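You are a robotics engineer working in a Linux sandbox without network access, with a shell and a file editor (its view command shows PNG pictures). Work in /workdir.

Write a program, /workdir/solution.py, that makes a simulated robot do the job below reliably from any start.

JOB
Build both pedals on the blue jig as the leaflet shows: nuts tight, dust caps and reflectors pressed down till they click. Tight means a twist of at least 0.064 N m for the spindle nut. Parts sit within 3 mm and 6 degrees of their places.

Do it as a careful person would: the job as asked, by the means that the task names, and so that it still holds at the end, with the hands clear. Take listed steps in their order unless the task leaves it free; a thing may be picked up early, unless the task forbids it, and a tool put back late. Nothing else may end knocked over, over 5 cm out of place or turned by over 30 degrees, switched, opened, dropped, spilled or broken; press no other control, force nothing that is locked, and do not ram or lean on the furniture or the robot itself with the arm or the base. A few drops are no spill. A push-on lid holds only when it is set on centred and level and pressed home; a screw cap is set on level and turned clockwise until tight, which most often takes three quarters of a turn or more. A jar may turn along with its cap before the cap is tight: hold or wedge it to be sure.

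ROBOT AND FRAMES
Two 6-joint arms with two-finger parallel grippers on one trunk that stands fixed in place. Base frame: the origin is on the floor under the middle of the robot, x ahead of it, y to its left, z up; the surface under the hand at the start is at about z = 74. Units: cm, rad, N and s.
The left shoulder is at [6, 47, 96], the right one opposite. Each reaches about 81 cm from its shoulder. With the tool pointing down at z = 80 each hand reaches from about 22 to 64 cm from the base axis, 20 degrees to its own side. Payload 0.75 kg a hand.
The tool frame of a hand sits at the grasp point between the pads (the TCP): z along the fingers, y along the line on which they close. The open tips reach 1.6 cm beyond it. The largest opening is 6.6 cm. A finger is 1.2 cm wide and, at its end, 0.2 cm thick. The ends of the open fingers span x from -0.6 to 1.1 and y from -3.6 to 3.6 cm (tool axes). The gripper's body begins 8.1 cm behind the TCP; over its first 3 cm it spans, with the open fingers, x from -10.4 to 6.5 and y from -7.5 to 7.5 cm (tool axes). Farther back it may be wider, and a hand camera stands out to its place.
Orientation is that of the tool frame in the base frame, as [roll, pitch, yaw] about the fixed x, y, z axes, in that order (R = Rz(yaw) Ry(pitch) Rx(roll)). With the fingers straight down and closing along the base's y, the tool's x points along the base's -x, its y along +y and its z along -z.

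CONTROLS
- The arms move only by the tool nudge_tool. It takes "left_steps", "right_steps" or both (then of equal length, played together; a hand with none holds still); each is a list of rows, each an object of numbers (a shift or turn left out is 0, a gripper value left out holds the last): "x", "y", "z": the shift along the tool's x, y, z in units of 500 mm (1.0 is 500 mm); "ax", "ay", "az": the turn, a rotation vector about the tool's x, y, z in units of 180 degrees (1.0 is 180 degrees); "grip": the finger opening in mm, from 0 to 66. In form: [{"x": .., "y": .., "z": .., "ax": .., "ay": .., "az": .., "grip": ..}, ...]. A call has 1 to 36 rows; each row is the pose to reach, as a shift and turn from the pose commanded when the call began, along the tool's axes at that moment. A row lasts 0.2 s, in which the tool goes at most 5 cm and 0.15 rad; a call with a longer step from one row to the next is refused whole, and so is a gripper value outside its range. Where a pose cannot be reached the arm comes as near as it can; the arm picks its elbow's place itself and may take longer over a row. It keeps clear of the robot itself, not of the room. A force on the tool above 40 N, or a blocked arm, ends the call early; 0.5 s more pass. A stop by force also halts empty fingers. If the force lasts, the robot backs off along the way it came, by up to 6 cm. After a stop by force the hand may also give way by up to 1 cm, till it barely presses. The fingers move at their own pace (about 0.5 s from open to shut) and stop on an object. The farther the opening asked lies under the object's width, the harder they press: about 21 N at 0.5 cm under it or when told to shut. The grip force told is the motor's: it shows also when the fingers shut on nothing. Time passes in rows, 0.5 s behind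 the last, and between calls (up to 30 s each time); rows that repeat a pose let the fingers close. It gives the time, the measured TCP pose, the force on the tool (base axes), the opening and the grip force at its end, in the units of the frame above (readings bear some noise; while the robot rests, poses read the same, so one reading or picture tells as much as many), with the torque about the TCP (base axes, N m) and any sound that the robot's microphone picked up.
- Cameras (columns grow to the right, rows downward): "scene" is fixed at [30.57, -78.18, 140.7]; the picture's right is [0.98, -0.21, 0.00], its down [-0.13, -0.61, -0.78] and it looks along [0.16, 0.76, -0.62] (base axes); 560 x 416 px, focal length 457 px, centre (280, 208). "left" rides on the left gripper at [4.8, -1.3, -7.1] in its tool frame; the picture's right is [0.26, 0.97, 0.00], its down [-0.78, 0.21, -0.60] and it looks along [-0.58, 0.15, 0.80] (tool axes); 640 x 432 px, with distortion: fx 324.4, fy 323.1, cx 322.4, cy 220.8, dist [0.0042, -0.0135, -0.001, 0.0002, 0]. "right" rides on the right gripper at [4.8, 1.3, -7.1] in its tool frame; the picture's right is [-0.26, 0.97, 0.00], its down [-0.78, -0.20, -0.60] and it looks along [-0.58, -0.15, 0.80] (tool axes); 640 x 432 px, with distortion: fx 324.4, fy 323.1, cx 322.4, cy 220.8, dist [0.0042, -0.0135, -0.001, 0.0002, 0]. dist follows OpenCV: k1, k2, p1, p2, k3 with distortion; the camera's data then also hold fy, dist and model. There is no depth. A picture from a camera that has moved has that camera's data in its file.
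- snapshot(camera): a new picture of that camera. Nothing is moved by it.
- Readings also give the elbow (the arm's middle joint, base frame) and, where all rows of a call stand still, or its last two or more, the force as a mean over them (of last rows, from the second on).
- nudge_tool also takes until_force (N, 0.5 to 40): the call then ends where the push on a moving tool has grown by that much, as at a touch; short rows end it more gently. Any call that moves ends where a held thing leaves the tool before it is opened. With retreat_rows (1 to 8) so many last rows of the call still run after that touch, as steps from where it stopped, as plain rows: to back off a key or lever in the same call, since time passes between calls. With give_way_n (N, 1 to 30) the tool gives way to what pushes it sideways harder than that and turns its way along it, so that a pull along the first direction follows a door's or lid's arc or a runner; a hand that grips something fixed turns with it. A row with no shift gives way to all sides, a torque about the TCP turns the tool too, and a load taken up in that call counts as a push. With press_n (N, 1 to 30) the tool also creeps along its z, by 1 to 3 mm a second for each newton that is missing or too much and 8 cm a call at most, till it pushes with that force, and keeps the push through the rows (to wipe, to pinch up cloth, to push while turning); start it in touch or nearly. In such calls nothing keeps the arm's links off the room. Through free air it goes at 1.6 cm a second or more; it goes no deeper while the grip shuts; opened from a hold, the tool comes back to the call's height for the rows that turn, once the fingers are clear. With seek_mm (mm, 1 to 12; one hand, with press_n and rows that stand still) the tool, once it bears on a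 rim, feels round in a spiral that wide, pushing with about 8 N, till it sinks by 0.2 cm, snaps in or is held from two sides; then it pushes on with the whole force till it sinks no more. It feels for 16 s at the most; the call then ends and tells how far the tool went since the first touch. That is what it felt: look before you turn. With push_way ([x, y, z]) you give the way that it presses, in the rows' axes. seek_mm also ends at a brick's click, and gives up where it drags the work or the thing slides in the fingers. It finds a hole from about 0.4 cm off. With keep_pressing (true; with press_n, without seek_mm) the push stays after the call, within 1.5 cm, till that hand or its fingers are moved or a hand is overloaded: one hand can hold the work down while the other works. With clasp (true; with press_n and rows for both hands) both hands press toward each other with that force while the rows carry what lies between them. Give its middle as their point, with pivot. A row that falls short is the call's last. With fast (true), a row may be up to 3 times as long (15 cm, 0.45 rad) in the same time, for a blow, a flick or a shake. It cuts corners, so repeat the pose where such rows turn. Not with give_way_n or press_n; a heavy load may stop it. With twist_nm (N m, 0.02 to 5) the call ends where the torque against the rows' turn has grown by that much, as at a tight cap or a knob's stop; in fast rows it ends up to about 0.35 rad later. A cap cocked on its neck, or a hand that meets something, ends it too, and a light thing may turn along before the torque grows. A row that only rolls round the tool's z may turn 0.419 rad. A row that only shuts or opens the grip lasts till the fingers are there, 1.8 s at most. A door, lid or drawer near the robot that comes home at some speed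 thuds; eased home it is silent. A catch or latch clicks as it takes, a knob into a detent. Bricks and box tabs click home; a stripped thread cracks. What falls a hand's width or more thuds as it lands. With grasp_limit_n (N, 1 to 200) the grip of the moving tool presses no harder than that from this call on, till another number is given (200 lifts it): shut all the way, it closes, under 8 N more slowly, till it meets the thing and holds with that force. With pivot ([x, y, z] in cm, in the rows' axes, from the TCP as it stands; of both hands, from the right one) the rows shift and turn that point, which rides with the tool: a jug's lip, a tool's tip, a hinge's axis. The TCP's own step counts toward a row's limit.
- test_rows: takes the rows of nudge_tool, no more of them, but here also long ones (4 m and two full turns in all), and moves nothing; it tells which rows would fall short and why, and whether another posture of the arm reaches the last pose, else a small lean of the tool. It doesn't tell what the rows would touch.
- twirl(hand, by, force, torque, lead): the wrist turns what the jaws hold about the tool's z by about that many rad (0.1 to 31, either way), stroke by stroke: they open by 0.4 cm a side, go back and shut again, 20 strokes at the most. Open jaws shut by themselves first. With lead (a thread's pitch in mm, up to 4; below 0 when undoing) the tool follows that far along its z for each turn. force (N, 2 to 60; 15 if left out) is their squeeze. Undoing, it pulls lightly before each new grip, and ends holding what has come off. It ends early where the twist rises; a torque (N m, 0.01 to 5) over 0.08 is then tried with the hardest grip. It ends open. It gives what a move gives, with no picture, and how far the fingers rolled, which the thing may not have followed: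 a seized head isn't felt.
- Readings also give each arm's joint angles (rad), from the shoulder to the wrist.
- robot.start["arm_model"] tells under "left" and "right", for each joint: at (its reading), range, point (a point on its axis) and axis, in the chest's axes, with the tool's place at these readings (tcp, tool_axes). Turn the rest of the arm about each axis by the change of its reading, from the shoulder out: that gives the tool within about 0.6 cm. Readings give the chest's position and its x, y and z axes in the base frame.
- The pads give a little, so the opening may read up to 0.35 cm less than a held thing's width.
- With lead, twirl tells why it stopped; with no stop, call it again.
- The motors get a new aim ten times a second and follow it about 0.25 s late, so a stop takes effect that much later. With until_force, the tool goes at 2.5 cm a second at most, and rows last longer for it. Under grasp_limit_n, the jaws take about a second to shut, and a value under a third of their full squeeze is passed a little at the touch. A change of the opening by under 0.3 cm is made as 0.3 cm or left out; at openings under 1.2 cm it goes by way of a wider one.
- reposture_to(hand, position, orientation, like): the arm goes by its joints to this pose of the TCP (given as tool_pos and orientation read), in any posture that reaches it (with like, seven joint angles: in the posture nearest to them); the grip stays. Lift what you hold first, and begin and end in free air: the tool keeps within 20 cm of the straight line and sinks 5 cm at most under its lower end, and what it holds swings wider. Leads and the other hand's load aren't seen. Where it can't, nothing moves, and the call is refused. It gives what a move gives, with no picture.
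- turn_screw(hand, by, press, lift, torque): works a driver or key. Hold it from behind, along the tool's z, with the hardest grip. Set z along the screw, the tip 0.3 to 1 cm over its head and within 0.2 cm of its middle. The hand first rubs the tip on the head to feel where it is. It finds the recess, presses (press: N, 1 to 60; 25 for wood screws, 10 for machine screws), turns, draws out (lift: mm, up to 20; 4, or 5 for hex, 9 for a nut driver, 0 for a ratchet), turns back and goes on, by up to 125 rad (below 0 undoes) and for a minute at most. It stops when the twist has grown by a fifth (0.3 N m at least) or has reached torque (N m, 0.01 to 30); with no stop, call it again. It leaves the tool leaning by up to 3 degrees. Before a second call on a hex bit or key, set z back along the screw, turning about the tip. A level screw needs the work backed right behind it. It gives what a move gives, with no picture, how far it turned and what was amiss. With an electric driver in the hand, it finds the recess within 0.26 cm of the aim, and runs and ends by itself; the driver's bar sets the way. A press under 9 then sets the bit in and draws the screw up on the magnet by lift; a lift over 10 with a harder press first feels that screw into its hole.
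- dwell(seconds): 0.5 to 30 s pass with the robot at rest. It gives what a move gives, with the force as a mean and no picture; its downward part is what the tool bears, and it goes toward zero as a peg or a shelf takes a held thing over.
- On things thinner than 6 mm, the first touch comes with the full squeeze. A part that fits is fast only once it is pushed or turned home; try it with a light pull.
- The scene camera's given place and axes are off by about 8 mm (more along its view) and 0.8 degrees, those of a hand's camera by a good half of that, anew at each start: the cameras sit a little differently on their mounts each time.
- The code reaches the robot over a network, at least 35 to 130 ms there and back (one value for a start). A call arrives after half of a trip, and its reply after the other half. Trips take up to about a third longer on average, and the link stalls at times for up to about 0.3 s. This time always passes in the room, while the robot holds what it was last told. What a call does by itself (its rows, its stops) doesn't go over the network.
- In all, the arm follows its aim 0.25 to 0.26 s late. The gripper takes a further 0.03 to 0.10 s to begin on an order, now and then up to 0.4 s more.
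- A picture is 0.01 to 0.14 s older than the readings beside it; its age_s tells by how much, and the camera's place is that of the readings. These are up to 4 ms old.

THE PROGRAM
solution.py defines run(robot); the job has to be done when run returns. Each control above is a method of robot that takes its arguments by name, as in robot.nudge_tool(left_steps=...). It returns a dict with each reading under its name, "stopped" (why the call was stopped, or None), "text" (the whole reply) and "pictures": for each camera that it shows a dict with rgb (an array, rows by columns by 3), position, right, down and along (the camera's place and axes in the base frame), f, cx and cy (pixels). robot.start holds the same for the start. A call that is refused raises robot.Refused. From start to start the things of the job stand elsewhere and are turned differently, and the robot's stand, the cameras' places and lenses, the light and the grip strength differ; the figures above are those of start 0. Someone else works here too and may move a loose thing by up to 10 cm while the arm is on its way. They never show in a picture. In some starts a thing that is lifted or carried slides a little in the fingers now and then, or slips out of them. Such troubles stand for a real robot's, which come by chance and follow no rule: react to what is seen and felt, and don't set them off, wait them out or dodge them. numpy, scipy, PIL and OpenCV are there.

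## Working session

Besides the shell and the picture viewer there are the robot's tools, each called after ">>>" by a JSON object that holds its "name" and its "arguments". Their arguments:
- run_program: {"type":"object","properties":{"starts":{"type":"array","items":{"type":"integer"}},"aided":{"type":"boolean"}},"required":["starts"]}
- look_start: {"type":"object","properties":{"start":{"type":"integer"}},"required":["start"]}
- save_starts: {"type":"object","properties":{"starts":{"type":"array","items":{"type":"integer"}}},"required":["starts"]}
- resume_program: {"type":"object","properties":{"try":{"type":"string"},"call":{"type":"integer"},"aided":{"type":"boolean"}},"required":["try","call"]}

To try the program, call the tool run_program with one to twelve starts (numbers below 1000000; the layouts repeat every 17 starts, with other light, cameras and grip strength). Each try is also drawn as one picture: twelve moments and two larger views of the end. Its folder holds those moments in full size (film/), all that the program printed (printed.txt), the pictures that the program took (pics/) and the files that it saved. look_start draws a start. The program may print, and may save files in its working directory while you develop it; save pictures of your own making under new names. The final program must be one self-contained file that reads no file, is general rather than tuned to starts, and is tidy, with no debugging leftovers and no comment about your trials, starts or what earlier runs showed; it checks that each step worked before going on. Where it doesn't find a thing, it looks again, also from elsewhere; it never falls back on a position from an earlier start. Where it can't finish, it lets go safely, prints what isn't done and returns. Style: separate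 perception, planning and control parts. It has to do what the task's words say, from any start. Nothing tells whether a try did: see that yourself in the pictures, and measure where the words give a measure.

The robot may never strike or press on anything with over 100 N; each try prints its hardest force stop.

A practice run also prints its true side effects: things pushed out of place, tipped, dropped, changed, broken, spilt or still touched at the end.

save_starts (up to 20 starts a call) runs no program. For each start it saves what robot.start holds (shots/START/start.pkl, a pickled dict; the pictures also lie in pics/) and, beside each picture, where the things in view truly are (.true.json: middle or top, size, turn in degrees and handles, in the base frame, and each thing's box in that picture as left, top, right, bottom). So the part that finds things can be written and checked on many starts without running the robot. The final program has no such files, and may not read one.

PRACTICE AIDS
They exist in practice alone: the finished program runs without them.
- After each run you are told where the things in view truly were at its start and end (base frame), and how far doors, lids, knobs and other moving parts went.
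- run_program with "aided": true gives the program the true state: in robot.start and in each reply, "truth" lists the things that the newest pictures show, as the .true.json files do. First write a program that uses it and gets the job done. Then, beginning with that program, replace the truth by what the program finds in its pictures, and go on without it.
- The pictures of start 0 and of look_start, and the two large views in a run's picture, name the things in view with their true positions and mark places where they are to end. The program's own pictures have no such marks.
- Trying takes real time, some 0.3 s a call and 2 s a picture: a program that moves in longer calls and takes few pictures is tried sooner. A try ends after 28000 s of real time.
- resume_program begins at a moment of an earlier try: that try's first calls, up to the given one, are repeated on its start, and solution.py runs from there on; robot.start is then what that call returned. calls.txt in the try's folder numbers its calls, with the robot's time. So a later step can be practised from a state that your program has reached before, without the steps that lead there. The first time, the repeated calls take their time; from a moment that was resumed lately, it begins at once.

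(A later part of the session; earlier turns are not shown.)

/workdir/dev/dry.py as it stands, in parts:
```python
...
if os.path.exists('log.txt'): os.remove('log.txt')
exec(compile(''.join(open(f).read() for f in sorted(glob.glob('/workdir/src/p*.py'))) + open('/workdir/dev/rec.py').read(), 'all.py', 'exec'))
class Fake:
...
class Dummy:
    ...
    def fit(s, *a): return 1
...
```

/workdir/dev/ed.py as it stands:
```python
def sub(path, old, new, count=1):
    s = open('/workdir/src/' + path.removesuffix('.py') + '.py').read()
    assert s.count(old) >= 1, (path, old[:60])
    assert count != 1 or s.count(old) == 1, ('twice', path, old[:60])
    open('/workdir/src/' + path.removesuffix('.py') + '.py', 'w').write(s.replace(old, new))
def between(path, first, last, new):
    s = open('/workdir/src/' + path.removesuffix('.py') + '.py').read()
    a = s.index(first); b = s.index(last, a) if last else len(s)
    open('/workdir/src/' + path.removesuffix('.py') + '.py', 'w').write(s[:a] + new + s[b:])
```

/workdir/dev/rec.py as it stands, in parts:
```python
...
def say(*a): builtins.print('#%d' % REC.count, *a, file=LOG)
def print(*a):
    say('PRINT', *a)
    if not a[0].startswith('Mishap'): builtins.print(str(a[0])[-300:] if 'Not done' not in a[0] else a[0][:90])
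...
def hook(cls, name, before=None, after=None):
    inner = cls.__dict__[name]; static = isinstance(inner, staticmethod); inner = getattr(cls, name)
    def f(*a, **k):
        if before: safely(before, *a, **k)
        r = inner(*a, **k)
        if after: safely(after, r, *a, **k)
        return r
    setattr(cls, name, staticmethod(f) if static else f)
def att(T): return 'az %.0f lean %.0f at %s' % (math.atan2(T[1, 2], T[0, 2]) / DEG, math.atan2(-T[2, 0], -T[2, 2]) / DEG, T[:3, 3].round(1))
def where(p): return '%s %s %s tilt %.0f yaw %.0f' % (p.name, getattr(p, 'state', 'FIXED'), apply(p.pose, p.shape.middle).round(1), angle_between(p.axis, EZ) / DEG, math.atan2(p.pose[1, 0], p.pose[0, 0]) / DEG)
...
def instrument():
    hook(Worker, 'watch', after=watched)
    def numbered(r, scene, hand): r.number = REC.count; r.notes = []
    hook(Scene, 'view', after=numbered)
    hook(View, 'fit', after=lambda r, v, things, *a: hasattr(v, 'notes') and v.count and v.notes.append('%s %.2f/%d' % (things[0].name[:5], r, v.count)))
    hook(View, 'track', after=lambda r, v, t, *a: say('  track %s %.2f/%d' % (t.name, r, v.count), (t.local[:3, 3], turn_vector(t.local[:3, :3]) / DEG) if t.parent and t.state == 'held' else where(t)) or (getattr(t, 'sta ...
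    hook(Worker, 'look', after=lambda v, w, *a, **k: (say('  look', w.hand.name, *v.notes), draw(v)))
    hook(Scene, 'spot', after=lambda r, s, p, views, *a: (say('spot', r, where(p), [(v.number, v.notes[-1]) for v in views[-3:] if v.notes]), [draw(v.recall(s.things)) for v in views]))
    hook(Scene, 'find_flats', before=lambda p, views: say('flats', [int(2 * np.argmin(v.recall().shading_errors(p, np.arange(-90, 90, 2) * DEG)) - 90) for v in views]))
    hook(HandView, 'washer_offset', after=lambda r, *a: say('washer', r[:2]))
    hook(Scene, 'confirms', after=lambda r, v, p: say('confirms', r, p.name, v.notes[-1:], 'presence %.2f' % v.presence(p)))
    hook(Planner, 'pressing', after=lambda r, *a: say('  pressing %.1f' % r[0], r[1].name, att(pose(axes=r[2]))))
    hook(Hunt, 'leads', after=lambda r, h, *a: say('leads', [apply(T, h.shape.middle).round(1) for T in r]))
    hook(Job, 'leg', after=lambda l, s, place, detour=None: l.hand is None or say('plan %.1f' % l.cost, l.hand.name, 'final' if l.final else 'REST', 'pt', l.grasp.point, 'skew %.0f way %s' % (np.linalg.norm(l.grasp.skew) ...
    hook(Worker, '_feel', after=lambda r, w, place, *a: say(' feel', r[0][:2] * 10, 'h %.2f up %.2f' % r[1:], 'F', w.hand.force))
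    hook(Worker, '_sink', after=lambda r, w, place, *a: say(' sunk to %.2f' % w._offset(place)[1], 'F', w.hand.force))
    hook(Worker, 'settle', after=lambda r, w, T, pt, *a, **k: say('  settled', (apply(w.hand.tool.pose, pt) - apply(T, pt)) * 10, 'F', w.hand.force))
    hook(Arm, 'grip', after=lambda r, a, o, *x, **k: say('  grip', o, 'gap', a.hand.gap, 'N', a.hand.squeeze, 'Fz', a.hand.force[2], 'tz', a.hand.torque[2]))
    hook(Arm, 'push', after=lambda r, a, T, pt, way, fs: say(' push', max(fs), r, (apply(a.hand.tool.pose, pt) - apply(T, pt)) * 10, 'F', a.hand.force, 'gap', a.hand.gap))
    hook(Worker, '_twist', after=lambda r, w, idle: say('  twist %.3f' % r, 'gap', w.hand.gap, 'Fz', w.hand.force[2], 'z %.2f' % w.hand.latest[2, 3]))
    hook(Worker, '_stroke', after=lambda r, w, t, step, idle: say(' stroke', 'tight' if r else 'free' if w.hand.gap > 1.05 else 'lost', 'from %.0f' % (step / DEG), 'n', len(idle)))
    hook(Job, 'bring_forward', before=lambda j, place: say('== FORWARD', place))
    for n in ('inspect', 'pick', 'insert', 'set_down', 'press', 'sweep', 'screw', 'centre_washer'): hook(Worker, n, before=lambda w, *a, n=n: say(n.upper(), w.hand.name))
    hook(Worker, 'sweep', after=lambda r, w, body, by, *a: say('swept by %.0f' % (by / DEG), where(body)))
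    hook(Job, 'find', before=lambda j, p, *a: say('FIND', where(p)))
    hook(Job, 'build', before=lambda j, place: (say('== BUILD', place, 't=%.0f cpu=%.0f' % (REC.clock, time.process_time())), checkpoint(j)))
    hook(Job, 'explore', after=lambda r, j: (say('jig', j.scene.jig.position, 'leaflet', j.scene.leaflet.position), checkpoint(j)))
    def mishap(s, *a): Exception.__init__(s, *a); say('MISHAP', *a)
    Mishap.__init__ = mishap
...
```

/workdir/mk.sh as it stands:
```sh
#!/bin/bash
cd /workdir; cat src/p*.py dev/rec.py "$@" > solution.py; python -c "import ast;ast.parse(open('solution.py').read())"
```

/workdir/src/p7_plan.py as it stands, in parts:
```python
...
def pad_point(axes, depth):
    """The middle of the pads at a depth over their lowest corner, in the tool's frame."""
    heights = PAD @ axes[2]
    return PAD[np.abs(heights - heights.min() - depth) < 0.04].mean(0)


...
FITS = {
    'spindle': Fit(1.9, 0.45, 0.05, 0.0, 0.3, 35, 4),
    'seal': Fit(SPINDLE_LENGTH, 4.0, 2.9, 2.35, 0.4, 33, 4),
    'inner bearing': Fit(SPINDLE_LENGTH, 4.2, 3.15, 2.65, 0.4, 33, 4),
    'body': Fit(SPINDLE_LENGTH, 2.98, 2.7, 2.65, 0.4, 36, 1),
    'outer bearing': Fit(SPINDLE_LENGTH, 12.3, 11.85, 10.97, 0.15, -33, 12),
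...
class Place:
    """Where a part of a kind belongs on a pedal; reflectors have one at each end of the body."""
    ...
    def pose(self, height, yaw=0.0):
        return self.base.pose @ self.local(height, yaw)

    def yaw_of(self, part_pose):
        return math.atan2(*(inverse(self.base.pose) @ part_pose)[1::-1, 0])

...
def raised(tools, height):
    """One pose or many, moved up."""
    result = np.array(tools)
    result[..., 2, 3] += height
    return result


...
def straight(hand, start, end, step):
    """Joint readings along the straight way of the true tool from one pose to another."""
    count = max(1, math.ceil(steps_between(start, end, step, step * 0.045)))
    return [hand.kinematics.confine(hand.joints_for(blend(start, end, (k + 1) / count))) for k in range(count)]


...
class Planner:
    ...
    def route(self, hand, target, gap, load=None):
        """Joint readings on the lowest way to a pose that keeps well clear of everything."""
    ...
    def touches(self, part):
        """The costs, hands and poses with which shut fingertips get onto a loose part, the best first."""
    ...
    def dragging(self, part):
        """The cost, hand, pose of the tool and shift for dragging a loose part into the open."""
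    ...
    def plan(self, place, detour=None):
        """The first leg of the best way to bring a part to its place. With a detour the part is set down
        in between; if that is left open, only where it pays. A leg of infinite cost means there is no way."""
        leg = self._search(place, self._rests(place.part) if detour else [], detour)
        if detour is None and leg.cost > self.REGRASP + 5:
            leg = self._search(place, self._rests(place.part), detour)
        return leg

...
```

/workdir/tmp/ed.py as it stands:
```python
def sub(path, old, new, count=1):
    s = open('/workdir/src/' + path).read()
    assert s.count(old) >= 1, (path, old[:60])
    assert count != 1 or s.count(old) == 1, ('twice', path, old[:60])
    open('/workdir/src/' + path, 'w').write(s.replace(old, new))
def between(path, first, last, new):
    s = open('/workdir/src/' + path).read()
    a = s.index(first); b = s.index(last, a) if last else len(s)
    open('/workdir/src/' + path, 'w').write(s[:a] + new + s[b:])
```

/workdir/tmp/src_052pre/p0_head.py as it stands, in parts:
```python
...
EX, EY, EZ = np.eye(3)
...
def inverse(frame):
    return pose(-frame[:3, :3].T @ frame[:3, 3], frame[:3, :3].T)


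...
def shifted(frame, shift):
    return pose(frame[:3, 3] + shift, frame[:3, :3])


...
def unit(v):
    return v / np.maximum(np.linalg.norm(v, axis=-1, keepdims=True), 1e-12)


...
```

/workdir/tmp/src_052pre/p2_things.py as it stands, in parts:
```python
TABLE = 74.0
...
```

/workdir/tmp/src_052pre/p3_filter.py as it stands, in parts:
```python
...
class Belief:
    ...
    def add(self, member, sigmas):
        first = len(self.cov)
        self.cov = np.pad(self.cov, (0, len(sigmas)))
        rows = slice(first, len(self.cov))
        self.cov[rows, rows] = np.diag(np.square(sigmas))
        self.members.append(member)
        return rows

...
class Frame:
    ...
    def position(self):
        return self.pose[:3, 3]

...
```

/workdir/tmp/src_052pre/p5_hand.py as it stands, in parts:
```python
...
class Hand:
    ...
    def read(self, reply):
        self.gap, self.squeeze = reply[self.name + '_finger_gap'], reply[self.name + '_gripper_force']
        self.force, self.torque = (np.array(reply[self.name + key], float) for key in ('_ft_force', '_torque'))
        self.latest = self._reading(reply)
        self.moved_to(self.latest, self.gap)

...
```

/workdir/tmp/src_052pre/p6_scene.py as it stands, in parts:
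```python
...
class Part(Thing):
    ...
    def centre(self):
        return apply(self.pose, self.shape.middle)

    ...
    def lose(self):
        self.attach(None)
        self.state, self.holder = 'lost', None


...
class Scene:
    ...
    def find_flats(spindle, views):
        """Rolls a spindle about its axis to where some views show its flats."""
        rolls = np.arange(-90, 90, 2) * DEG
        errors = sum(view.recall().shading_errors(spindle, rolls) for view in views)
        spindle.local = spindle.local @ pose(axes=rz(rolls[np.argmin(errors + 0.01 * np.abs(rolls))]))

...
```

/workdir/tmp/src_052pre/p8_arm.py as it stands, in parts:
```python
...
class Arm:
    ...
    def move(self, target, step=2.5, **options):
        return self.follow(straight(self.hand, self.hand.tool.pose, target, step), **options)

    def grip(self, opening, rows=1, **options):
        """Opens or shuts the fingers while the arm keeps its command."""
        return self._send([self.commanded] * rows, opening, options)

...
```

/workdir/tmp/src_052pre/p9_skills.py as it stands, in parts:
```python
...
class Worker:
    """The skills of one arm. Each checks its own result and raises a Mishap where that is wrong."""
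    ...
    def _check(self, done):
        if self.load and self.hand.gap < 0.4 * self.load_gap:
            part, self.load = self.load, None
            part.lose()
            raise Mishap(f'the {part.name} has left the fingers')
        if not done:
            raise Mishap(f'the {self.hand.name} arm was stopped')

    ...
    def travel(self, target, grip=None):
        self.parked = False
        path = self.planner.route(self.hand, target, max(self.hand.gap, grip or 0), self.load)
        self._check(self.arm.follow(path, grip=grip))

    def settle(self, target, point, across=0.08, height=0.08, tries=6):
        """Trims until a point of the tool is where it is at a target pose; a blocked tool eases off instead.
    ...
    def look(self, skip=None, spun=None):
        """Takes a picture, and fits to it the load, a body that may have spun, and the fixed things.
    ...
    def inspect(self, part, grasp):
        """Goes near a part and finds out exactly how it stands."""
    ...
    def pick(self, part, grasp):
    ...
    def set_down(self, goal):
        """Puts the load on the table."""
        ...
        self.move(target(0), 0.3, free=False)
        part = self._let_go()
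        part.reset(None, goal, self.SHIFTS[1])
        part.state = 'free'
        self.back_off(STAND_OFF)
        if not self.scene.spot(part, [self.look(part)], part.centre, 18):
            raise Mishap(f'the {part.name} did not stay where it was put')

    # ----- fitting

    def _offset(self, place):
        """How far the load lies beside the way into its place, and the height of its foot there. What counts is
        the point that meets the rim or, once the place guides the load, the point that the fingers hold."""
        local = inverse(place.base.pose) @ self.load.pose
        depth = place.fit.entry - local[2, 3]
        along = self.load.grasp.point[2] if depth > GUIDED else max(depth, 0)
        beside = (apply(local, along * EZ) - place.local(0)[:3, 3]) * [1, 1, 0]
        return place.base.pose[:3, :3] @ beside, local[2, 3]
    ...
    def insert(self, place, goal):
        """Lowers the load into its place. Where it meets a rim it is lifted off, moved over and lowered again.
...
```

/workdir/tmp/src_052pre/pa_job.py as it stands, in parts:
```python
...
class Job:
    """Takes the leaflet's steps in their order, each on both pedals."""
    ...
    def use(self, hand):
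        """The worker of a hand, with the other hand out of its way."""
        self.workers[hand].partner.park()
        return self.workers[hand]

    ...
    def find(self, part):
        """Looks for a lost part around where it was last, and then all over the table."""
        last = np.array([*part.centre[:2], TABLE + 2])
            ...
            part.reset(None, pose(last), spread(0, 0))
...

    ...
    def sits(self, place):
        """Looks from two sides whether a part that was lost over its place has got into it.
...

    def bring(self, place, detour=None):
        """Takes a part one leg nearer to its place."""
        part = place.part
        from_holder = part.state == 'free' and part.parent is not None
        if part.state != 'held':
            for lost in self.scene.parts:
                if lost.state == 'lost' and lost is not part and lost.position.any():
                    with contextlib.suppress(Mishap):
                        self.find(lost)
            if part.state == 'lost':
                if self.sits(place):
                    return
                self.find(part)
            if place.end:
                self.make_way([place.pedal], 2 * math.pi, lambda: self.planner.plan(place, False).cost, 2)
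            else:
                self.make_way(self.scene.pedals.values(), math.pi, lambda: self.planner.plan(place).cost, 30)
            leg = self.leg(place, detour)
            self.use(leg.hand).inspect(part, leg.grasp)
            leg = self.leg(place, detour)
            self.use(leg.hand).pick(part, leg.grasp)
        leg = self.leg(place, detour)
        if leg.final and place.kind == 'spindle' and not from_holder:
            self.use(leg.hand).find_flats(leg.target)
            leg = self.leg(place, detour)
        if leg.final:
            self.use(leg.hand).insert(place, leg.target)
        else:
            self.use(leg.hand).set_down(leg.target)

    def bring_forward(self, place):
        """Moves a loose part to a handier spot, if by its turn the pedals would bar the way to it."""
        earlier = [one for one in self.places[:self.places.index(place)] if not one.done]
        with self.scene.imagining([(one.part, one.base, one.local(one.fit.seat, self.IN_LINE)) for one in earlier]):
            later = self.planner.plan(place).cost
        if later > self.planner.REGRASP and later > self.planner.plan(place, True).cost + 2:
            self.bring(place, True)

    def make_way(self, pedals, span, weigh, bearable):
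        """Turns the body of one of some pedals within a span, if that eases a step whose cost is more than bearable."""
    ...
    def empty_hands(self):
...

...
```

```bash
cd /workdir/dev; python - <<'EOF'
from ed import *
sub('p9_skills', '''    # ----- fitting
''', '''    def drag(self, part, tool, shift):
        """Rests the shut fingertips on a loose part and draws it along; where it has got to is left to be seen."""
        pressed = raised(tool, -0.6)
        self.arm.grip(0, grasp_limit_n=200)
        self.travel(raised(tool, 3))
        self.look(part)
        self.move(raised(tool, 0.6), 0.8)
        self.look(part)
        self.settle(raised(tool, 0.4), pad_point(tool[:3, :3], 0.02), 0.15, 0.15, 3)
        part.lose()
        part.failures = [tool]
        self.move(pressed, 0.3, free=False)
        self._check(self.arm.follow(straight(self.hand, pressed, shifted(pressed, shift), 0.5), free=False))
        part.local = shifted(part.local, shift)
        self.move(shifted(tool, shift + 3 * EZ), 0.8)

    # ----- fitting
''')
between('pa_job', '    def bring(self, place, detour=None):', '    def bring_forward(', '''    def drag(self, place):
        """Drags a part that lies where the fingers can hardly take it into the open; tells whether it did."""
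        part = place.part
        if part.parent is None and part.centre[2] < TABLE + 3.5 and (len(part.failures) > 2 or self.planner.plan(place).cost > 70):
            with contextlib.suppress(Mishap):
                self.make_way(self.scene.pedals.values(), math.pi, lambda: self.planner.dragging(part)[0], 40)
                _, hand, tool, shift = self.planner.dragging(part)
                self.use(hand).drag(part, tool, shift)
        return part.state == 'lost'

    def fetch(self, place, detour):
        """Finds a part and takes it up; tells whether a hand holds it now."""
        part = place.part
        for lost in self.scene.parts:
            if lost.state == 'lost' and lost is not part and lost.position.any():
                with contextlib.suppress(Mishap):
                    self.find(lost)
        if part.state == 'lost':
            if self.sits(place):
                return False
            self.find(part)
        if place.end:
            self.make_way([place.pedal], 2 * math.pi, lambda: self.planner.plan(place, False).cost, 2)
        self.make_way(self.scene.pedals.values(), math.pi * (1 + abs(place.end)), lambda: self.planner.plan(place).cost, 30)
        if self.drag(place):
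            return False
        leg = self.leg(place, detour)
        self.use(leg.hand).inspect(part, leg.grasp)
        leg = self.leg(place, detour)
        self.use(leg.hand).pick(part, leg.grasp)
        return True

    def bring(self, place, detour=None):
        """Takes a part one leg nearer to its place. One that was loose and doesn't go in
        may have been seen the wrong way up, so it is set down and looked at again."""
        part = place.part
        from_holder = part.state == 'free' and part.parent is not None
        if part.state != 'held' and not self.fetch(place, detour):
            return
        leg = self.leg(place, detour)
        if leg.final and place.kind == 'spindle' and not from_holder:
            self.use(leg.hand).find_flats(leg.target)
            leg = self.leg(place, detour)
        if not leg.final:
            return self.use(leg.hand).set_down(leg.target)
        try:
            self.use(leg.hand).insert(place, leg.target)
        except Mishap:
            if not from_holder:
                self.empty_hands()
            raise

''')
EOF
cd ..
cat >> dev/rec.py <<'EOF'
EOF
python - <<'EOF'
s = open('/workdir/dev/rec.py').read()
if 'DRAG' not in s:
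    s = s.replace("    hook(Job, 'find', before", "    hook(Worker, 'drag', before=lambda w, p, T, s: say('DRAG', w.hand.name, where(p), att(T), 'by', s), after=lambda r, w, *a: say('dragged F', w.hand.force))\n    hook(Job, 'find', before")
    open('/workdir/dev/rec.py', 'w').write(s)
EOF
cat > dev/dragtest.py <<'EOF'
def prepare(job):
    def go(r, j):
        for kind in ('reflector', 'washer', 'spindle', 'cap', 'outer bearing'):
            place = next(p for p in j.places if p.kind == kind); part = place.part
            try:
                if part.parent is not None:
                    pl = place if kind != 'reflector' else None
                    if pl is None:
                        place = Place(place.pedal, 'reflector', part, 0); place.fit = FITS['reflector']
                    j.bring(place, True)
                a = part.centre
                pts = [j.planner.touches(part)[0]]
                _, hand, tool = pts[0]
                shift = -4 * unit(tool[:3, 2] * [1, 1, 0]) if kind != 'spindle' else 4 * unit(part.axis * [1, 1, 0])
                inner = j.workers[hand].arm.follow
                def follow(*x, **k):
                    r = inner(*x, **k); say('   F', hand.force, hand.tool.pose[:3, 3]); return r
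                j.workers[hand].arm.follow = follow
                j.use(hand).drag(part, tool, shift); del j.workers[hand].arm.follow
                j.find(part)
                print(kind, 'aim', shift[:2].round(1), 'went', (part.centre - a)[:2].round(1)); builtins.print(kind, 'aim', shift[:2].round(1), 'went', (part.centre - a)[:2].round(1))
            except Mishap as m: builtins.print(kind, m); j.empty_hands()
        raise Halt
    hook(Job, 'explore', after=go)
EOF
cat dev/dry.py | head -n 60; OMP_NUM_THREADS=1 python dev/dry.py 3 | tail -n 3
```

```text
"""dry.py N...: the whole job on a kinematic stand-in, vision stubbed out, from the survey checkpoints"""
import sys, os, pickle, glob, time
N = int(sys.argv[1]); os.makedirs(f'/workdir/tmp/dry{N}', exist_ok=True); os.chdir(f'/workdir/tmp/dry{N}')
if os.path.exists('log.txt'): os.remove('log.txt')
exec(compile(''.join(open(f).read() for f in sorted(glob.glob('/workdir/src/p*.py'))) + open('/workdir/dev/rec.py').read(), 'all.py', 'exec'))
class Fake:
    class Refused(Exception): pass
    def __init__(s, n):
        s.start = pickle.load(open(f'/workdir/shots/{n}/start.pkl', 'rb')); s.state = dict(s.start); s.cmd = {}; s.t = 0; s.width = 0; s.click = False; s.force = 0
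    def nudge_tool(s, **k):
        h = 'left' if 'left_steps' in k else 'right'; r = k[h + '_steps'][-1]; s.t += .7 + .2 * len(k[h + '_steps'])
        T = s.cmd[h] = s.cmd[h] @ pose(50 * np.array([r[a] for a in 'xyz']), turn(math.pi * np.array([r['a' + a] for a in 'xyz'])))
        s.state.update({h + '_tool_pos': T[:3, 3], h + '_orientation': Rotation.from_matrix(T[:3, :3]).as_euler('xyz'), 'stopped': None, 'clock': s.t, h + '_ft_force': [0, 0, s.force]})
        if 'grip' in r: s.state[h + '_finger_gap'] = max(r['grip'] / 10, s.width)
        return dict(s.state, **({'heard': 'snap'} if s.click else {}))
fake = Fake(N); REC = Recorder(fake)
ck = sorted(glob.glob(f'/workdir/runs/03[56]_start{N}/ck/*.pkl'))[0]; job = restore(ck, REC)
for h in job.scene.hands: h.links.parent = getattr(h.links, 'base', None) or h.links.parent
for w in job.workers.values(): w.arm.command = fake.cmd[w.hand.name] = w.hand.latest; fake.state[w.hand.name + '_finger_gap'] = w.hand.gap
Arm._band = lambda s, q, h: np.zeros(6)
class Dummy:
    count = 100
    def fit(s, *a): return 1
    def track(s, *a): return 1
Worker.look = lambda s, skip=None, spun=None: Dummy()
Worker._caught = lambda *a: True
hook(Job, 'bring_forward', before=lambda j, place: say('== BUILD', str(place) + '(early)', 't=0'))
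Scene.check_loose = lambda *a: None
Scene.confirms = staticmethod(lambda *a: True)
Place.clicked = False
Dummy.presence = lambda *a: 1
def spot(s, part, *a): part.state = 'free'; return True
Scene.spot = spot
draw = lambda v: None
def setw(w): fake.width = w
hook(Worker, 'pick', before=lambda w, part, g: setw(g.width))
hook(Worker, '_let_go', before=lambda w: setw(0))
hook(Worker, 'press', before=lambda *a: (setw(0), setattr(fake, 'force', 5)), after=lambda *a: setattr(fake, 'force', 0))
def push(a, *x): a.clicks += 1; return True
Arm.push = push
def tighten(w, nut, pedal, axes):
    w.travel(backed(pad_pose(apply(pedal.sway.pose, 12.5 * EZ), axes, .3), 4), 2.3); w.move(pad_pose(apply(pedal.sway.pose, 12.5 * EZ), axes, .3)); say('tighten', w.hand.name, att(w.hand.tool.pose))
Worker.screw = lambda w, nut, pedal, axes, idle, n: tighten(w, nut, pedal, axes) or True
Dummy.washer_offset = lambda *a: np.zeros(3)
Place.wrench = None
job.sights = 1
for p in job.scene.parts: p.failures = []; p.tray = p.home = None
job.scene.jig.shape = jig_shape()
def inserted(r, w, place, goal): pass
hook(Job, 'leg', after=lambda l, s, place, detour=None: l.hand is None or say('plan %.1f' % l.cost, l.hand.name, 'final' if l.final else 'REST', 'pt', l.grasp.point, 'skew %.0f way %s' % (np.linalg.norm(l.grasp.skew) / DEG, l.grasp.ways[0]), att(place.part.pose @ l.grasp.tool), '->', att(l.target @ l.grasp.tool)))
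hook(Planner, 'fingertips', after=lambda r, *a, **k: say('tips %.1f' % r[0], r[1].name, att(pose(axes=r[2]))))
hook(Worker, 'sweep', after=lambda r, w, body, by, *a: say('swept by %.0f' % (by / DEG), w.hand.name, where(body)))
hook(Job, 'build', before=lambda j, place: say('== BUILD', place, 't=%.0f cpu=%.0f' % (REC.clock, time.process_time())))
hook(Worker, 'watch', after=watched)
def mishap(s, *a): Exception.__init__(s, *a); say('MISHAP', *a)
Mishap.__init__ = mishap
def watch(a, path, *x, **k):
    w = job.workers[a.hand]
    if len(path) > 5 and k.get('free', True):
        rooms = np.array([job.planner.room(a.hand, a.hand.tool_at(q), a.hand.gap, w.load) for q in path])
Both pedals are built.
```

```bash
cd /workdir; grep -c "MISHAP the .* does not go in" runs/04[3-9]_start*/log.txt runs/05*_start*/log.txt | grep -v ":0"; grep -h "MISHAP the .* does not go in" runs/04[3-9]_start*/log.txt runs/05*_start*/log.txt | cut -d' ' -f2- | sort | uniq -c
```

```text
runs/044_start128/log.txt:1
runs/044_start129/log.txt:1
runs/045_start113/log.txt:4
runs/045_start114/log.txt:3
runs/045_start115/log.txt:3
runs/045_start116/log.txt:3
runs/045_start118/log.txt:3
runs/045_start119/log.txt:2
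runs/046_start115/log.txt:2
runs/049_start144/log.txt:3
runs/049_start145/log.txt:1
runs/049_start150/log.txt:1
runs/049_start153/log.txt:7
runs/050_start154/log.txt:6
runs/050_start159/log.txt:6
runs/050_start161/log.txt:4
runs/050_start162/log.txt:2
runs/050_start163/log.txt:1
runs/050_start164/log.txt:6
runs/051_start176/log.txt:6
      6 MISHAP the cap does not go in
     36 MISHAP the reflector does not go in
     23 MISHAP the spindle does not go in
```

```bash
cd /workdir; cp solution.py tmp/solution_051.py; ./mk.sh dev/dragtest.py
```

```text
(no output)
```

>>> {"name": "run_program", "arguments": {"starts": [1,2,3]}}

```text
start 1: the program ran to its end; ended at 881 s after 365 calls; force stops 0; side effects: pd cap on the floor; picture: runs/052_start1/film.png
truly, at the start (base frame, cm): pedal spindle middle [68.1, 23.3, 81.7], turned -74.0 degrees; dust seal middle [53.5, 19.2, 76.4], turned -74.0 degrees; inner bearing middle [51.9, 24.8, 76.5], turned -74.0 degrees; pedal body middle [38.6, 30.1, 78.4], turned -2.0 degrees; outer bearing middle [50.4, 30.4, 76.5], turned -74.0 degrees; pedal spindle middle [63.8, -21.8, 81.7], turned -93.0 degrees; dust seal middle [48.6, -20.9, 76.4], turned -93.0 degrees; inner bearing middle [48.3, -26.7, 76.5], turned -93.0 degrees; pedal body middle [38.2, -9.6, 78.4], turned -80.0 degrees; outer bearing middle [47.9, -32.5, 76.5], turned -93.0 degrees; spindle washer middle [47.6, -38.3, 76.4], turned -93.0 degrees; spindle nut middle [60.4, 21.2, 76.6], turned -74.0 degrees; dust cap middle [45.0, 5.4, 75.0], turned 13.0 degrees; pedal reflector middle [57.2, 32.5, 78.5], turned -74.0 degrees; pedal reflector middle [55.7, 38.1, 78.5], turned -74.0 degrees; spindle nut middle [55.8, -21.3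, 76.6], turned -93.0 degrees
truly, at the end (base frame, cm): pedal spindle middle [43.5, 6.0, 74.8], turned 77.0 degrees; dust seal middle [53.5, 19.2, 76.4], turned -74.0 degrees; inner bearing middle [51.9, 24.8, 76.5], turned -74.0 degrees; pedal body middle [38.6, 30.1, 78.4], turned -2.0 degrees; outer bearing middle [42.6, 46.4, 74.2], turned -79.0 degrees; spindle washer middle [41.9, 44.7, 74.1], turned -80.0 degrees; pedal spindle middle [63.8, -21.8, 81.7], turned -93.0 degrees; dust seal middle [48.6, -20.9, 76.4], turned -93.0 degrees; inner bearing middle [48.3, -26.7, 76.5], turned -93.0 degrees; pedal body middle [38.2, -9.6, 78.4], turned -80.0 degrees; outer bearing middle [47.9, -32.5, 76.5], turned -93.0 degrees; spindle washer middle [47.6, -38.3, 76.4], turned -93.0 degrees; pedal reflector middle [57.2, 32.5, 78.5], turned -74.0 degrees; pedal reflector middle [47.8, 49.9, 74.2], turned 101.0 degrees; spindle nut middle [55.8, -21.3, 76.6], turned -93.0 degrees; dust cap middle [63.7, 2.9, 75.0], turned -1.0 degrees
reflector
reflector aim [-0.7  3.9] went [-0.2  2.4]
washer
washer aim [-1.4 -3.8] went [-0.9 -2.7]
spindle the spindle has left the fingers
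cap the cap was not found
outer bearing
outer bearing aim [ 0.7 -3.9] went [ 0.8 -4. ]
Not done: the left pedal's spindle, the right pedal's spindle, the left pedal's seal, the

start 2: the program ran to its end; ended at 548 s after 252 calls; force stops 0; side effects: none; picture: runs/052_start2/film.png
truly, at the start (base frame, cm): pedal spindle middle [60.6, 19.7, 81.7], turned -83.0 degrees; dust seal middle [45.5, 17.9, 76.4], turned -83.0 degrees; inner bearing middle [44.8, 23.7, 76.5], turned -83.0 degrees; pedal body middle [48.7, 10.3, 78.4], turned 106.0 degrees; outer bearing middle [44.2, 29.5, 76.5], turned -83.0 degrees; spindle washer middle [43.5, 35.2, 76.4], turned -83.0 degrees; pedal spindle middle [62.2, -18.8, 81.7], turned -84.0 degrees; dust seal middle [47.1, -20.5, 76.4], turned -84.0 degrees; inner bearing middle [47.8, -26.2, 76.5], turned -84.0 degrees; pedal body middle [39.5, -9.9, 78.4], turned 33.0 degrees; outer bearing middle [48.4, -32.0, 76.5], turned -84.0 degrees; spindle nut middle [52.6, 18.8, 76.6], turned -83.0 degrees; dust cap middle [65.6, 7.1, 75.0], turned -22.0 degrees; pedal reflector middle [51.3, 30.5, 78.5], turned -83.0 degrees; pedal reflector middle [50.6, 36.2, 78.5], turned -83.0 degrees; spindle nut middle [54.3, -19.7, 76.6], turned -84.0 degrees
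truly, at the end (base frame, cm): pedal spindle middle [32.7, 17.4, 74.8], turned 179.0 degrees; dust seal middle [45.5, 17.9, 76.4], turned -83.0 degrees; inner bearing middle [44.8, 23.6, 76.5], turned -83.0 degrees; pedal body middle [48.7, 10.2, 78.4], turned 106.0 degrees; outer bearing middle [44.7, 46.9, 74.2], turned -69.0 degrees; spindle washer middle [43.4, 49.5, 74.1], turned 105.0 degrees; pedal spindle middle [62.2, -18.8, 81.7], turned -84.0 degrees; dust seal middle [47.1, -20.5, 76.4], turned -84.0 degrees; inner bearing middle [47.8, -26.2, 76.5], turned -84.0 degrees; pedal body middle [39.5, -9.9, 78.4], turned 33.0 degrees; spindle nut middle [52.6, 18.7, 76.6], turned -83.0 degrees; dust cap middle [63.8, 8.2, 75.0], turned -22.0 degrees; pedal reflector middle [51.3, 30.4, 78.5], turned -83.0 degrees; pedal reflector middle [48.0, 50.5, 74.2], turned 100.0 degrees; dust cap middle [41.8, 4.7, 75.0], turned -5.0 degrees; pedal reflector middle [55.6, -31.4, 78.5], turned -84.0 degrees
reflector
reflector aim [-0.7  3.9] went [-0.1  2.7]
washer
washer aim [-0.  4.] went [0.3 1.7]
spindle
spindle aim [0.8 3.9] went [-0.4  7.4]
cap
cap aim [-3.5  2. ] went [-1.8  1.1]
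outer bearing
outer bearing aim [0.7 3.9] went [0.8 3.1]
Not done: the left pedal's spindle, the right pedal's spindle, the left pedal's seal, the

start 3: the program ran to its end; ended at 552 s after 263 calls; force stops 0; side effects: none; picture: runs/052_start3/film.png
truly, at the start (base frame, cm): pedal spindle middle [67.4, 22.5, 81.7], turned -70.0 degrees; dust seal middle [53.1, 17.3, 76.4], turned -70.0 degrees; inner bearing middle [51.1, 22.8, 76.5], turned -70.0 degrees; pedal body middle [63.3, 0.9, 78.4], turned -170.0 degrees; outer bearing middle [49.1, 28.3, 76.5], turned -70.0 degrees; spindle washer middle [47.2, 33.7, 76.4], turned -70.0 degrees; pedal spindle middle [58.8, -20.4, 81.7], turned -87.0 degrees; dust seal middle [43.6, -21.1, 76.4], turned -87.0 degrees; inner bearing middle [43.9, -26.9, 76.5], turned -87.0 degrees; pedal body middle [45.6, -48.9, 78.4], turned 145.0 degrees; outer bearing middle [44.2, -32.7, 76.5], turned -87.0 degrees; spindle washer middle [44.5, -38.5, 76.4], turned -87.0 degrees; spindle nut middle [59.8, 19.8, 76.6], turned -70.0 degrees; dust cap middle [38.8, 36.1, 75.0], turned 31.0 degrees; pedal reflector middle [55.9, 30.9, 78.5], turned -70.0 degrees; pedal reflector middle [53.9, 36.3, 78.5], turned -70.0 degrees
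truly, at the end (base frame, cm): inner bearing middle [51.1, 22.8, 76.5], turned -70.0 degrees; pedal body middle [63.3, 0.9, 78.4], turned -170.0 degrees; outer bearing middle [43.7, 38.7, 74.2], turned -89.0 degrees; spindle washer middle [44.5, 47.5, 74.1], turned -42.0 degrees; pedal spindle middle [58.8, -20.4, 81.7], turned -87.0 degrees; dust seal middle [43.6, -21.1, 76.4], turned -87.0 degrees; inner bearing middle [43.9, -26.9, 76.5], turned -87.0 degrees; pedal body middle [45.6, -48.9, 78.4], turned 145.0 degrees; outer bearing middle [44.2, -32.7, 76.5], turned -87.0 degrees; spindle washer middle [44.5, -38.5, 76.4], turned -87.0 degrees; dust cap middle [39.3, 32.4, 75.0], turned 31.0 degrees; pedal reflector middle [55.8, 30.9, 78.5], turned -70.0 degrees; pedal reflector middle [48.7, 49.6, 74.2], turned 80.0 degrees; spindle nut middle [50.8, -20.8, 76.6], turned -87.0 degrees; dust cap middle [40.8, -6.7, 75.0], turned -48.0 degrees; pedal reflector middle [51.4, -32.5, 78.5], turned -87.0 degrees
reflector
reflector aim [-0.7  3.9] went [-0.2  2.5]
washer
washer aim [ 0.7 -3.9] went [ 0.8 -2.5]
spindle
spindle aim [1.7 3.6] went [2.8 7.4]
cap
cap aim [-0. -4.] went [ 0.6 -3.6]
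outer bearing
outer bearing aim [ 1.4 -3.8] went [ 1.4 -3.6]
Not done: the left pedal's spindle, the right pedal's spindle, the left pedal's seal, the
```

```bash
cd /workdir; grep -n "MISHAP\|thud\|DRAG\|SET_DOWN\|PICK\|plan \|FIND\|spot\|  F " runs/052_start1/log.txt | cut -c1-190 | head -n 60
```

```text
1:#27 spot True body free [38.9 30.3 78.4] tilt 0 yaw -2 [(23, 'leafl 0.97/102'), (25, 'leafl 0.98/192'), (27, 'leafl 0.87/68')]
2:#27 spot True cap free [64.  3. 75.] tilt 1 yaw 43 [(23, 'cap 0.91/42'), (25, 'cap 0.91/41'), (27, 'leafl 0.87/68')]
3:#27 spot True body free [38.4 -9.4 78.3] tilt 0 yaw -80 [(23, 'cap 0.91/42'), (25, 'cap 0.91/41'), (27, 'leafl 0.87/68')]
4:#27 spot True cap free [45.3  5.6 75. ] tilt 0 yaw -133 [(23, 'cap 0.91/42'), (25, 'cap 0.91/41'), (27, 'leafl 0.87/68')]
6:#27 plan 46.3 left REST pt [0.  0.  3.2] skew 0 way 0 az -74 lean -45 at [55.6 39.4 79.2] -> az -80 lean 45 at [47.9 48.7 75.3]
10:#30 plan 46.3 left REST pt [0.  0.  3.2] skew 0 way 0 az -74 lean -45 at [55.7 39.5 79.2] -> az -80 lean 45 at [47.9 48.7 75.3]
11:#30 PICK left
23:#44 plan 46.1 left REST pt [0.  0.  3.2] skew 0 way 0 az -75 lean -46 at [55.8 39.3 82. ] -> az -79 lean 44 at [47.9 48.7 75.2]
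24:#44 SET_DOWN left
30:#54 spot True reflector free [48.3 47.7 74.3] tilt 89 yaw 94 [(54, 'refle 0.95/107')]
31:#54 DRAG left reflector free [48.3 47.7 74.3] tilt 89 yaw 94 az -80 lean 44 at [48.2 48.2 76. ] by [-0.69  3.94  0.  ]
33:#56    F [-0.5  1.3  1.5] [48.33 47.94 79.13]
35:#58    F [-2.9 -1.8  2.1] [48.31 47.79 76.64]
38:#61    F [-5.8  0.4 14.2] [48.51 48.04 76.14]
39:#62    F [-2.3 -4.8 10.5] [48.27 50.64 76.14]
40:#63    F [ 3.9  0.9 -4.3] [47.83 51.82 79.14]
42:#63 FIND reflector lost [47.6 51.6 74.3] tilt 89 yaw 94
43:#63 MISHAP neither hand gets there
45:#65 MISHAP neither hand gets there
47:#67 MISHAP neither hand gets there
50:#70 MISHAP neither hand gets there
52:#72 MISHAP neither hand gets there
54:#75 MISHAP neither hand gets there
56:#78 spot True reflector free [48.1 50.1 74.2] tilt 90 yaw 70 [(72, 'refle 0.96/134'), (75, 'refle 0.96/100'), (78, 'refle 0.96/97')]
58:#78 plan 18.6 left REST pt [0.  0.  0.1] skew 0 way 0 az -94 lean -40 at [49.1 37.1 77.3] -> az -100 lean -40 at [43.1 48.8 75. ]
62:#80 plan 18.6 left REST pt [0.  0.  0.1] skew 0 way 0 az -94 lean -40 at [49.1 37.  77.3] -> az -100 lean -40 at [43.1 48.8 75. ]
63:#80 PICK left
75:#97 plan 18.5 left REST pt [0.  0.  0.1] skew 0 way 0 az -93 lean -41 at [49.4 36.9 80.2] -> az -100 lean -40 at [43.1 48.8 75.1]
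76:#97 SET_DOWN left
82:#107 spot True washer free [43.1 47.7 74.1] tilt 0 yaw -67 [(107, 'washe 0.83/49')]
83:#107 DRAG left washer free [43.1 47.7 74.1] tilt 0 yaw -67 az 70 lean 44 at [42.9 47.2 75.9] by [-1.37 -3.76  0.  ]
85:#109    F [-2.1 -0.3  1.4] [43.12 46.83 78.98]
87:#111    F [-2.5  0.7  1.9] [43.1  46.85 76.63]
90:#116    F [-6.7 -1.1 13.6] [42.99 47.07 75.72]
91:#117    F [-0.6  8.4  8.9] [42.08 44.76 75.77]
92:#118    F [ 3.4 -0.7 -3. ] [41.85 43.15 79.05]
94:#118 FIND washer lost [41.7 43.9 74.1] tilt 0 yaw -67
95:#118 MISHAP neither hand gets there
97:#120 MISHAP neither hand gets there
99:#122 MISHAP neither hand gets there
102:#124 MISHAP neither hand gets there
104:#126 MISHAP neither hand gets there
106:#128 MISHAP neither hand gets there
108:#130 spot True washer free [42.2 45.  74.1] tilt 0 yaw 63 [(126, 'washe 0.83/50'), (128, 'washe 0.83/50'), (130, 'washe 0.83/49')]
110:#130 plan 19.2 left REST pt [0.  0.  4.2] skew 0 way 0 az -4 lean 42 at [68.3 23.6 80.2] -> az 102 lean 42 at [37.  53.9 78.8]
114:#132 plan 19.2 left REST pt [0.  0.  4.2] skew 0 way 0 az -4 lean 42 at [68.3 23.6 80.2] -> az 99 lean 42 at [37.  53.9 78.8]
115:#132 PICK left
127:#148 plan 18.5 left REST pt [0.  0.  4.2] skew 0 way 0 az -4 lean 42 at [68.5 23.6 82.8] -> az 112 lean 41 at [37.  54.  78.8]
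128:#148 SET_DOWN left
129:#149 MISHAP the spindle has left the fingers
130:#149 DRAG left cap free [45.3  5.6 75. ] tilt 0 yaw -133 az -0 lean -44 at [44.3  5.6 77.2] by [-4.  0.  0.]
132:#152    F [-2.3  2.8  1.2] [44.42  5.57 80.5 ]
134:#154    F [-0.9  1.6  0.7] [44.47  5.87 77.74]
137:#156    F [-2.2  3.1  5.1] [44.85  5.58 77.34]
138:#157    F [ 3.1 -4.3 -4.5] [40.68  5.54 77.02]
139:#158    F [ 2.1 -3.7 -4.1] [40.6   5.65 80.65]
141:#158 FIND cap lost [41.3  5.6 75. ] tilt 0 yaw -133
142:#159 heard thud, thud, thud, thud
150:#174 spot False cap lost [39.3 -6.7 75. ] tilt 180 yaw -75 [(169, 'cap 0.18/12'), (171, 'cap 0.21/18'), (174, 'cap 0.13/80')]
154:#183 spot False cap lost [50.4  6.4 75.2] tilt 146 yaw -142 [(177, 'cap 0.19/89'), (180, 'cap 0.35/86'), (183, 'cap 0.24/73')]
```

View /workdir/runs/052_start1/film.png

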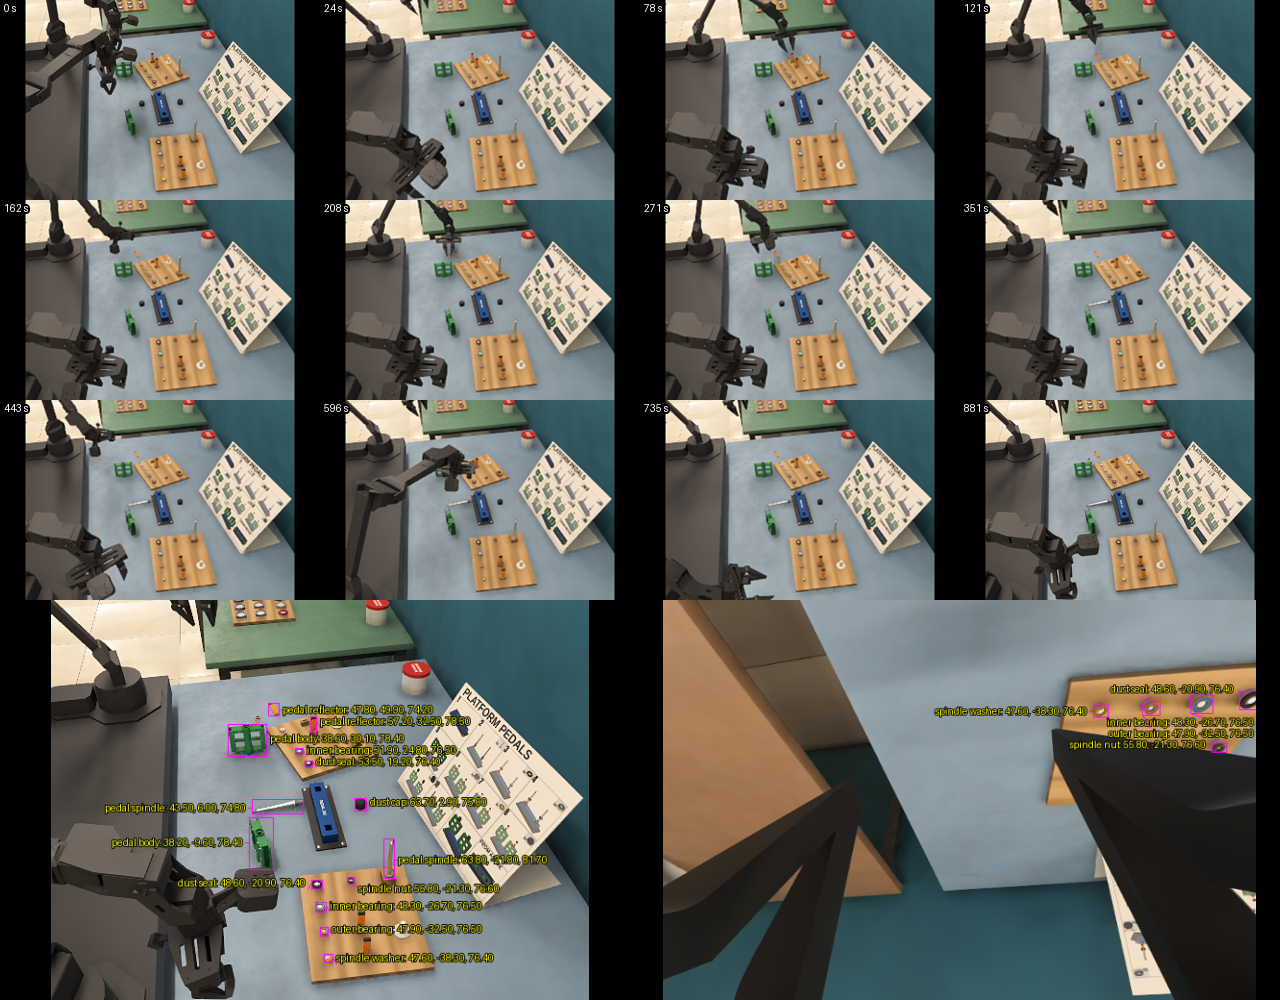

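```bash
cd /workdir/dev; python - <<'EOF'
from ed import *
between('p9_skills', '    def drag(self, part, tool, shift):', '    # ----- fitting', '''    def drag(self, part, tool, shift):
        """Rests the shut fingertips on a loose part and draws it along; where it has got to is left to be seen."""
        self.arm.grip(0, grasp_limit_n=200)
        self.travel(raised(tool, 3))
        self.look(part)
        self.move(raised(tool, 0.6), 0.8)
        self.look(part)
        self.settle(raised(tool, 0.4), pad_point(tool[:3, :3], 0.02), 0.15, 0.15, 3)
        part.lose()
        part.failures = [tool]
        for pressed in (raised(tool, -depth) for depth in (0.2, 0.4, 0.6)):
            self.move(pressed, 0.3, free=False)
            if self.hand.force[2] > self.JAMMED:
                break
        self._check(self.arm.follow(straight(self.hand, pressed, shifted(pressed, shift), 0.5), free=False))
        part.local = shifted(part.local, shift)
        self.move(shifted(tool, shift + 3 * EZ), 0.8)

''')
between('pa_job', '    def drag(self, place):', '    def fetch(', '''    def drag(self, place):
        """Drags a part that lies where the fingers can hardly take it into the open; tells whether it did.
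        A cap may roll away, so it is dragged only if no grasp is left."""
        part = place.part
        if part.parent is None and part.centre[2] < TABLE + 3.5:
            cost = self.planner.plan(place).cost
            if cost == np.inf or part.name != 'cap' and (cost > 70 or len(part.failures) > 2):
                with contextlib.suppress(Mishap):
                    self.make_way(self.scene.pedals.values(), math.pi, lambda: self.planner.dragging(part)[0], 40)
                    _, hand, tool, shift = self.planner.dragging(part)
                    self.use(hand).drag(part, tool, shift)
        return part.state == 'lost'

''')
EOF
cd ..
cat > dev/drop2.py <<'EOF'
def prepare(job):
    """practice of the recovery: reflectors are let go once near their pedal"""
    seed = int(abs(job.robot.start['left_tool_pos'][0] * 1e4 + job.robot.start['pictures']['left']['f'] * 1e3)); rng = np.random.default_rng(seed); side = 1 if seed % 2 else -1
    dropped = set()
    def some(r, j): j.places = [p for p in j.places if p.pedal.side == side and p.kind not in ('washer', 'nut', 'cap')]
    hook(Job, 'explore', after=some)
    Job.straighten = lambda j, pedal: None
    inner = Worker.insert
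    def insert(w, place, goal):
        if place.part not in dropped and place.end:
            dropped.add(place.part); part = place.part
            path = w.planner.route(w.hand, place.pose(place.fit.entry + 1.6, place.yaw_of(goal)) @ inverse(part.local), w.hand.gap, part)
            k = int(rng.integers(len(path) // 3, max(2, len(path) - 2)))
            w.arm.follow(path[:k]); w.arm.follow(path[k:k + 2], grip=part.grasp.width + 1); w.arm.grip(part.grasp.width + 2)
            say('DROP', where(part), k, len(path)); w.load_gap = 99; w._check(False)
        inner(w, place, goal)
    Worker.insert = insert
    def stop(*a):
        if REC.clock > 1700: raise Halt
    hook(Job, 'build', before=stop); hook(Job, 'find', before=stop)
EOF
OMP_NUM_THREADS=1 python dev/dry.py 3 | tail -n 3; ./mk.sh dev/drop2.py
```

```text
Both pedals are built.
```

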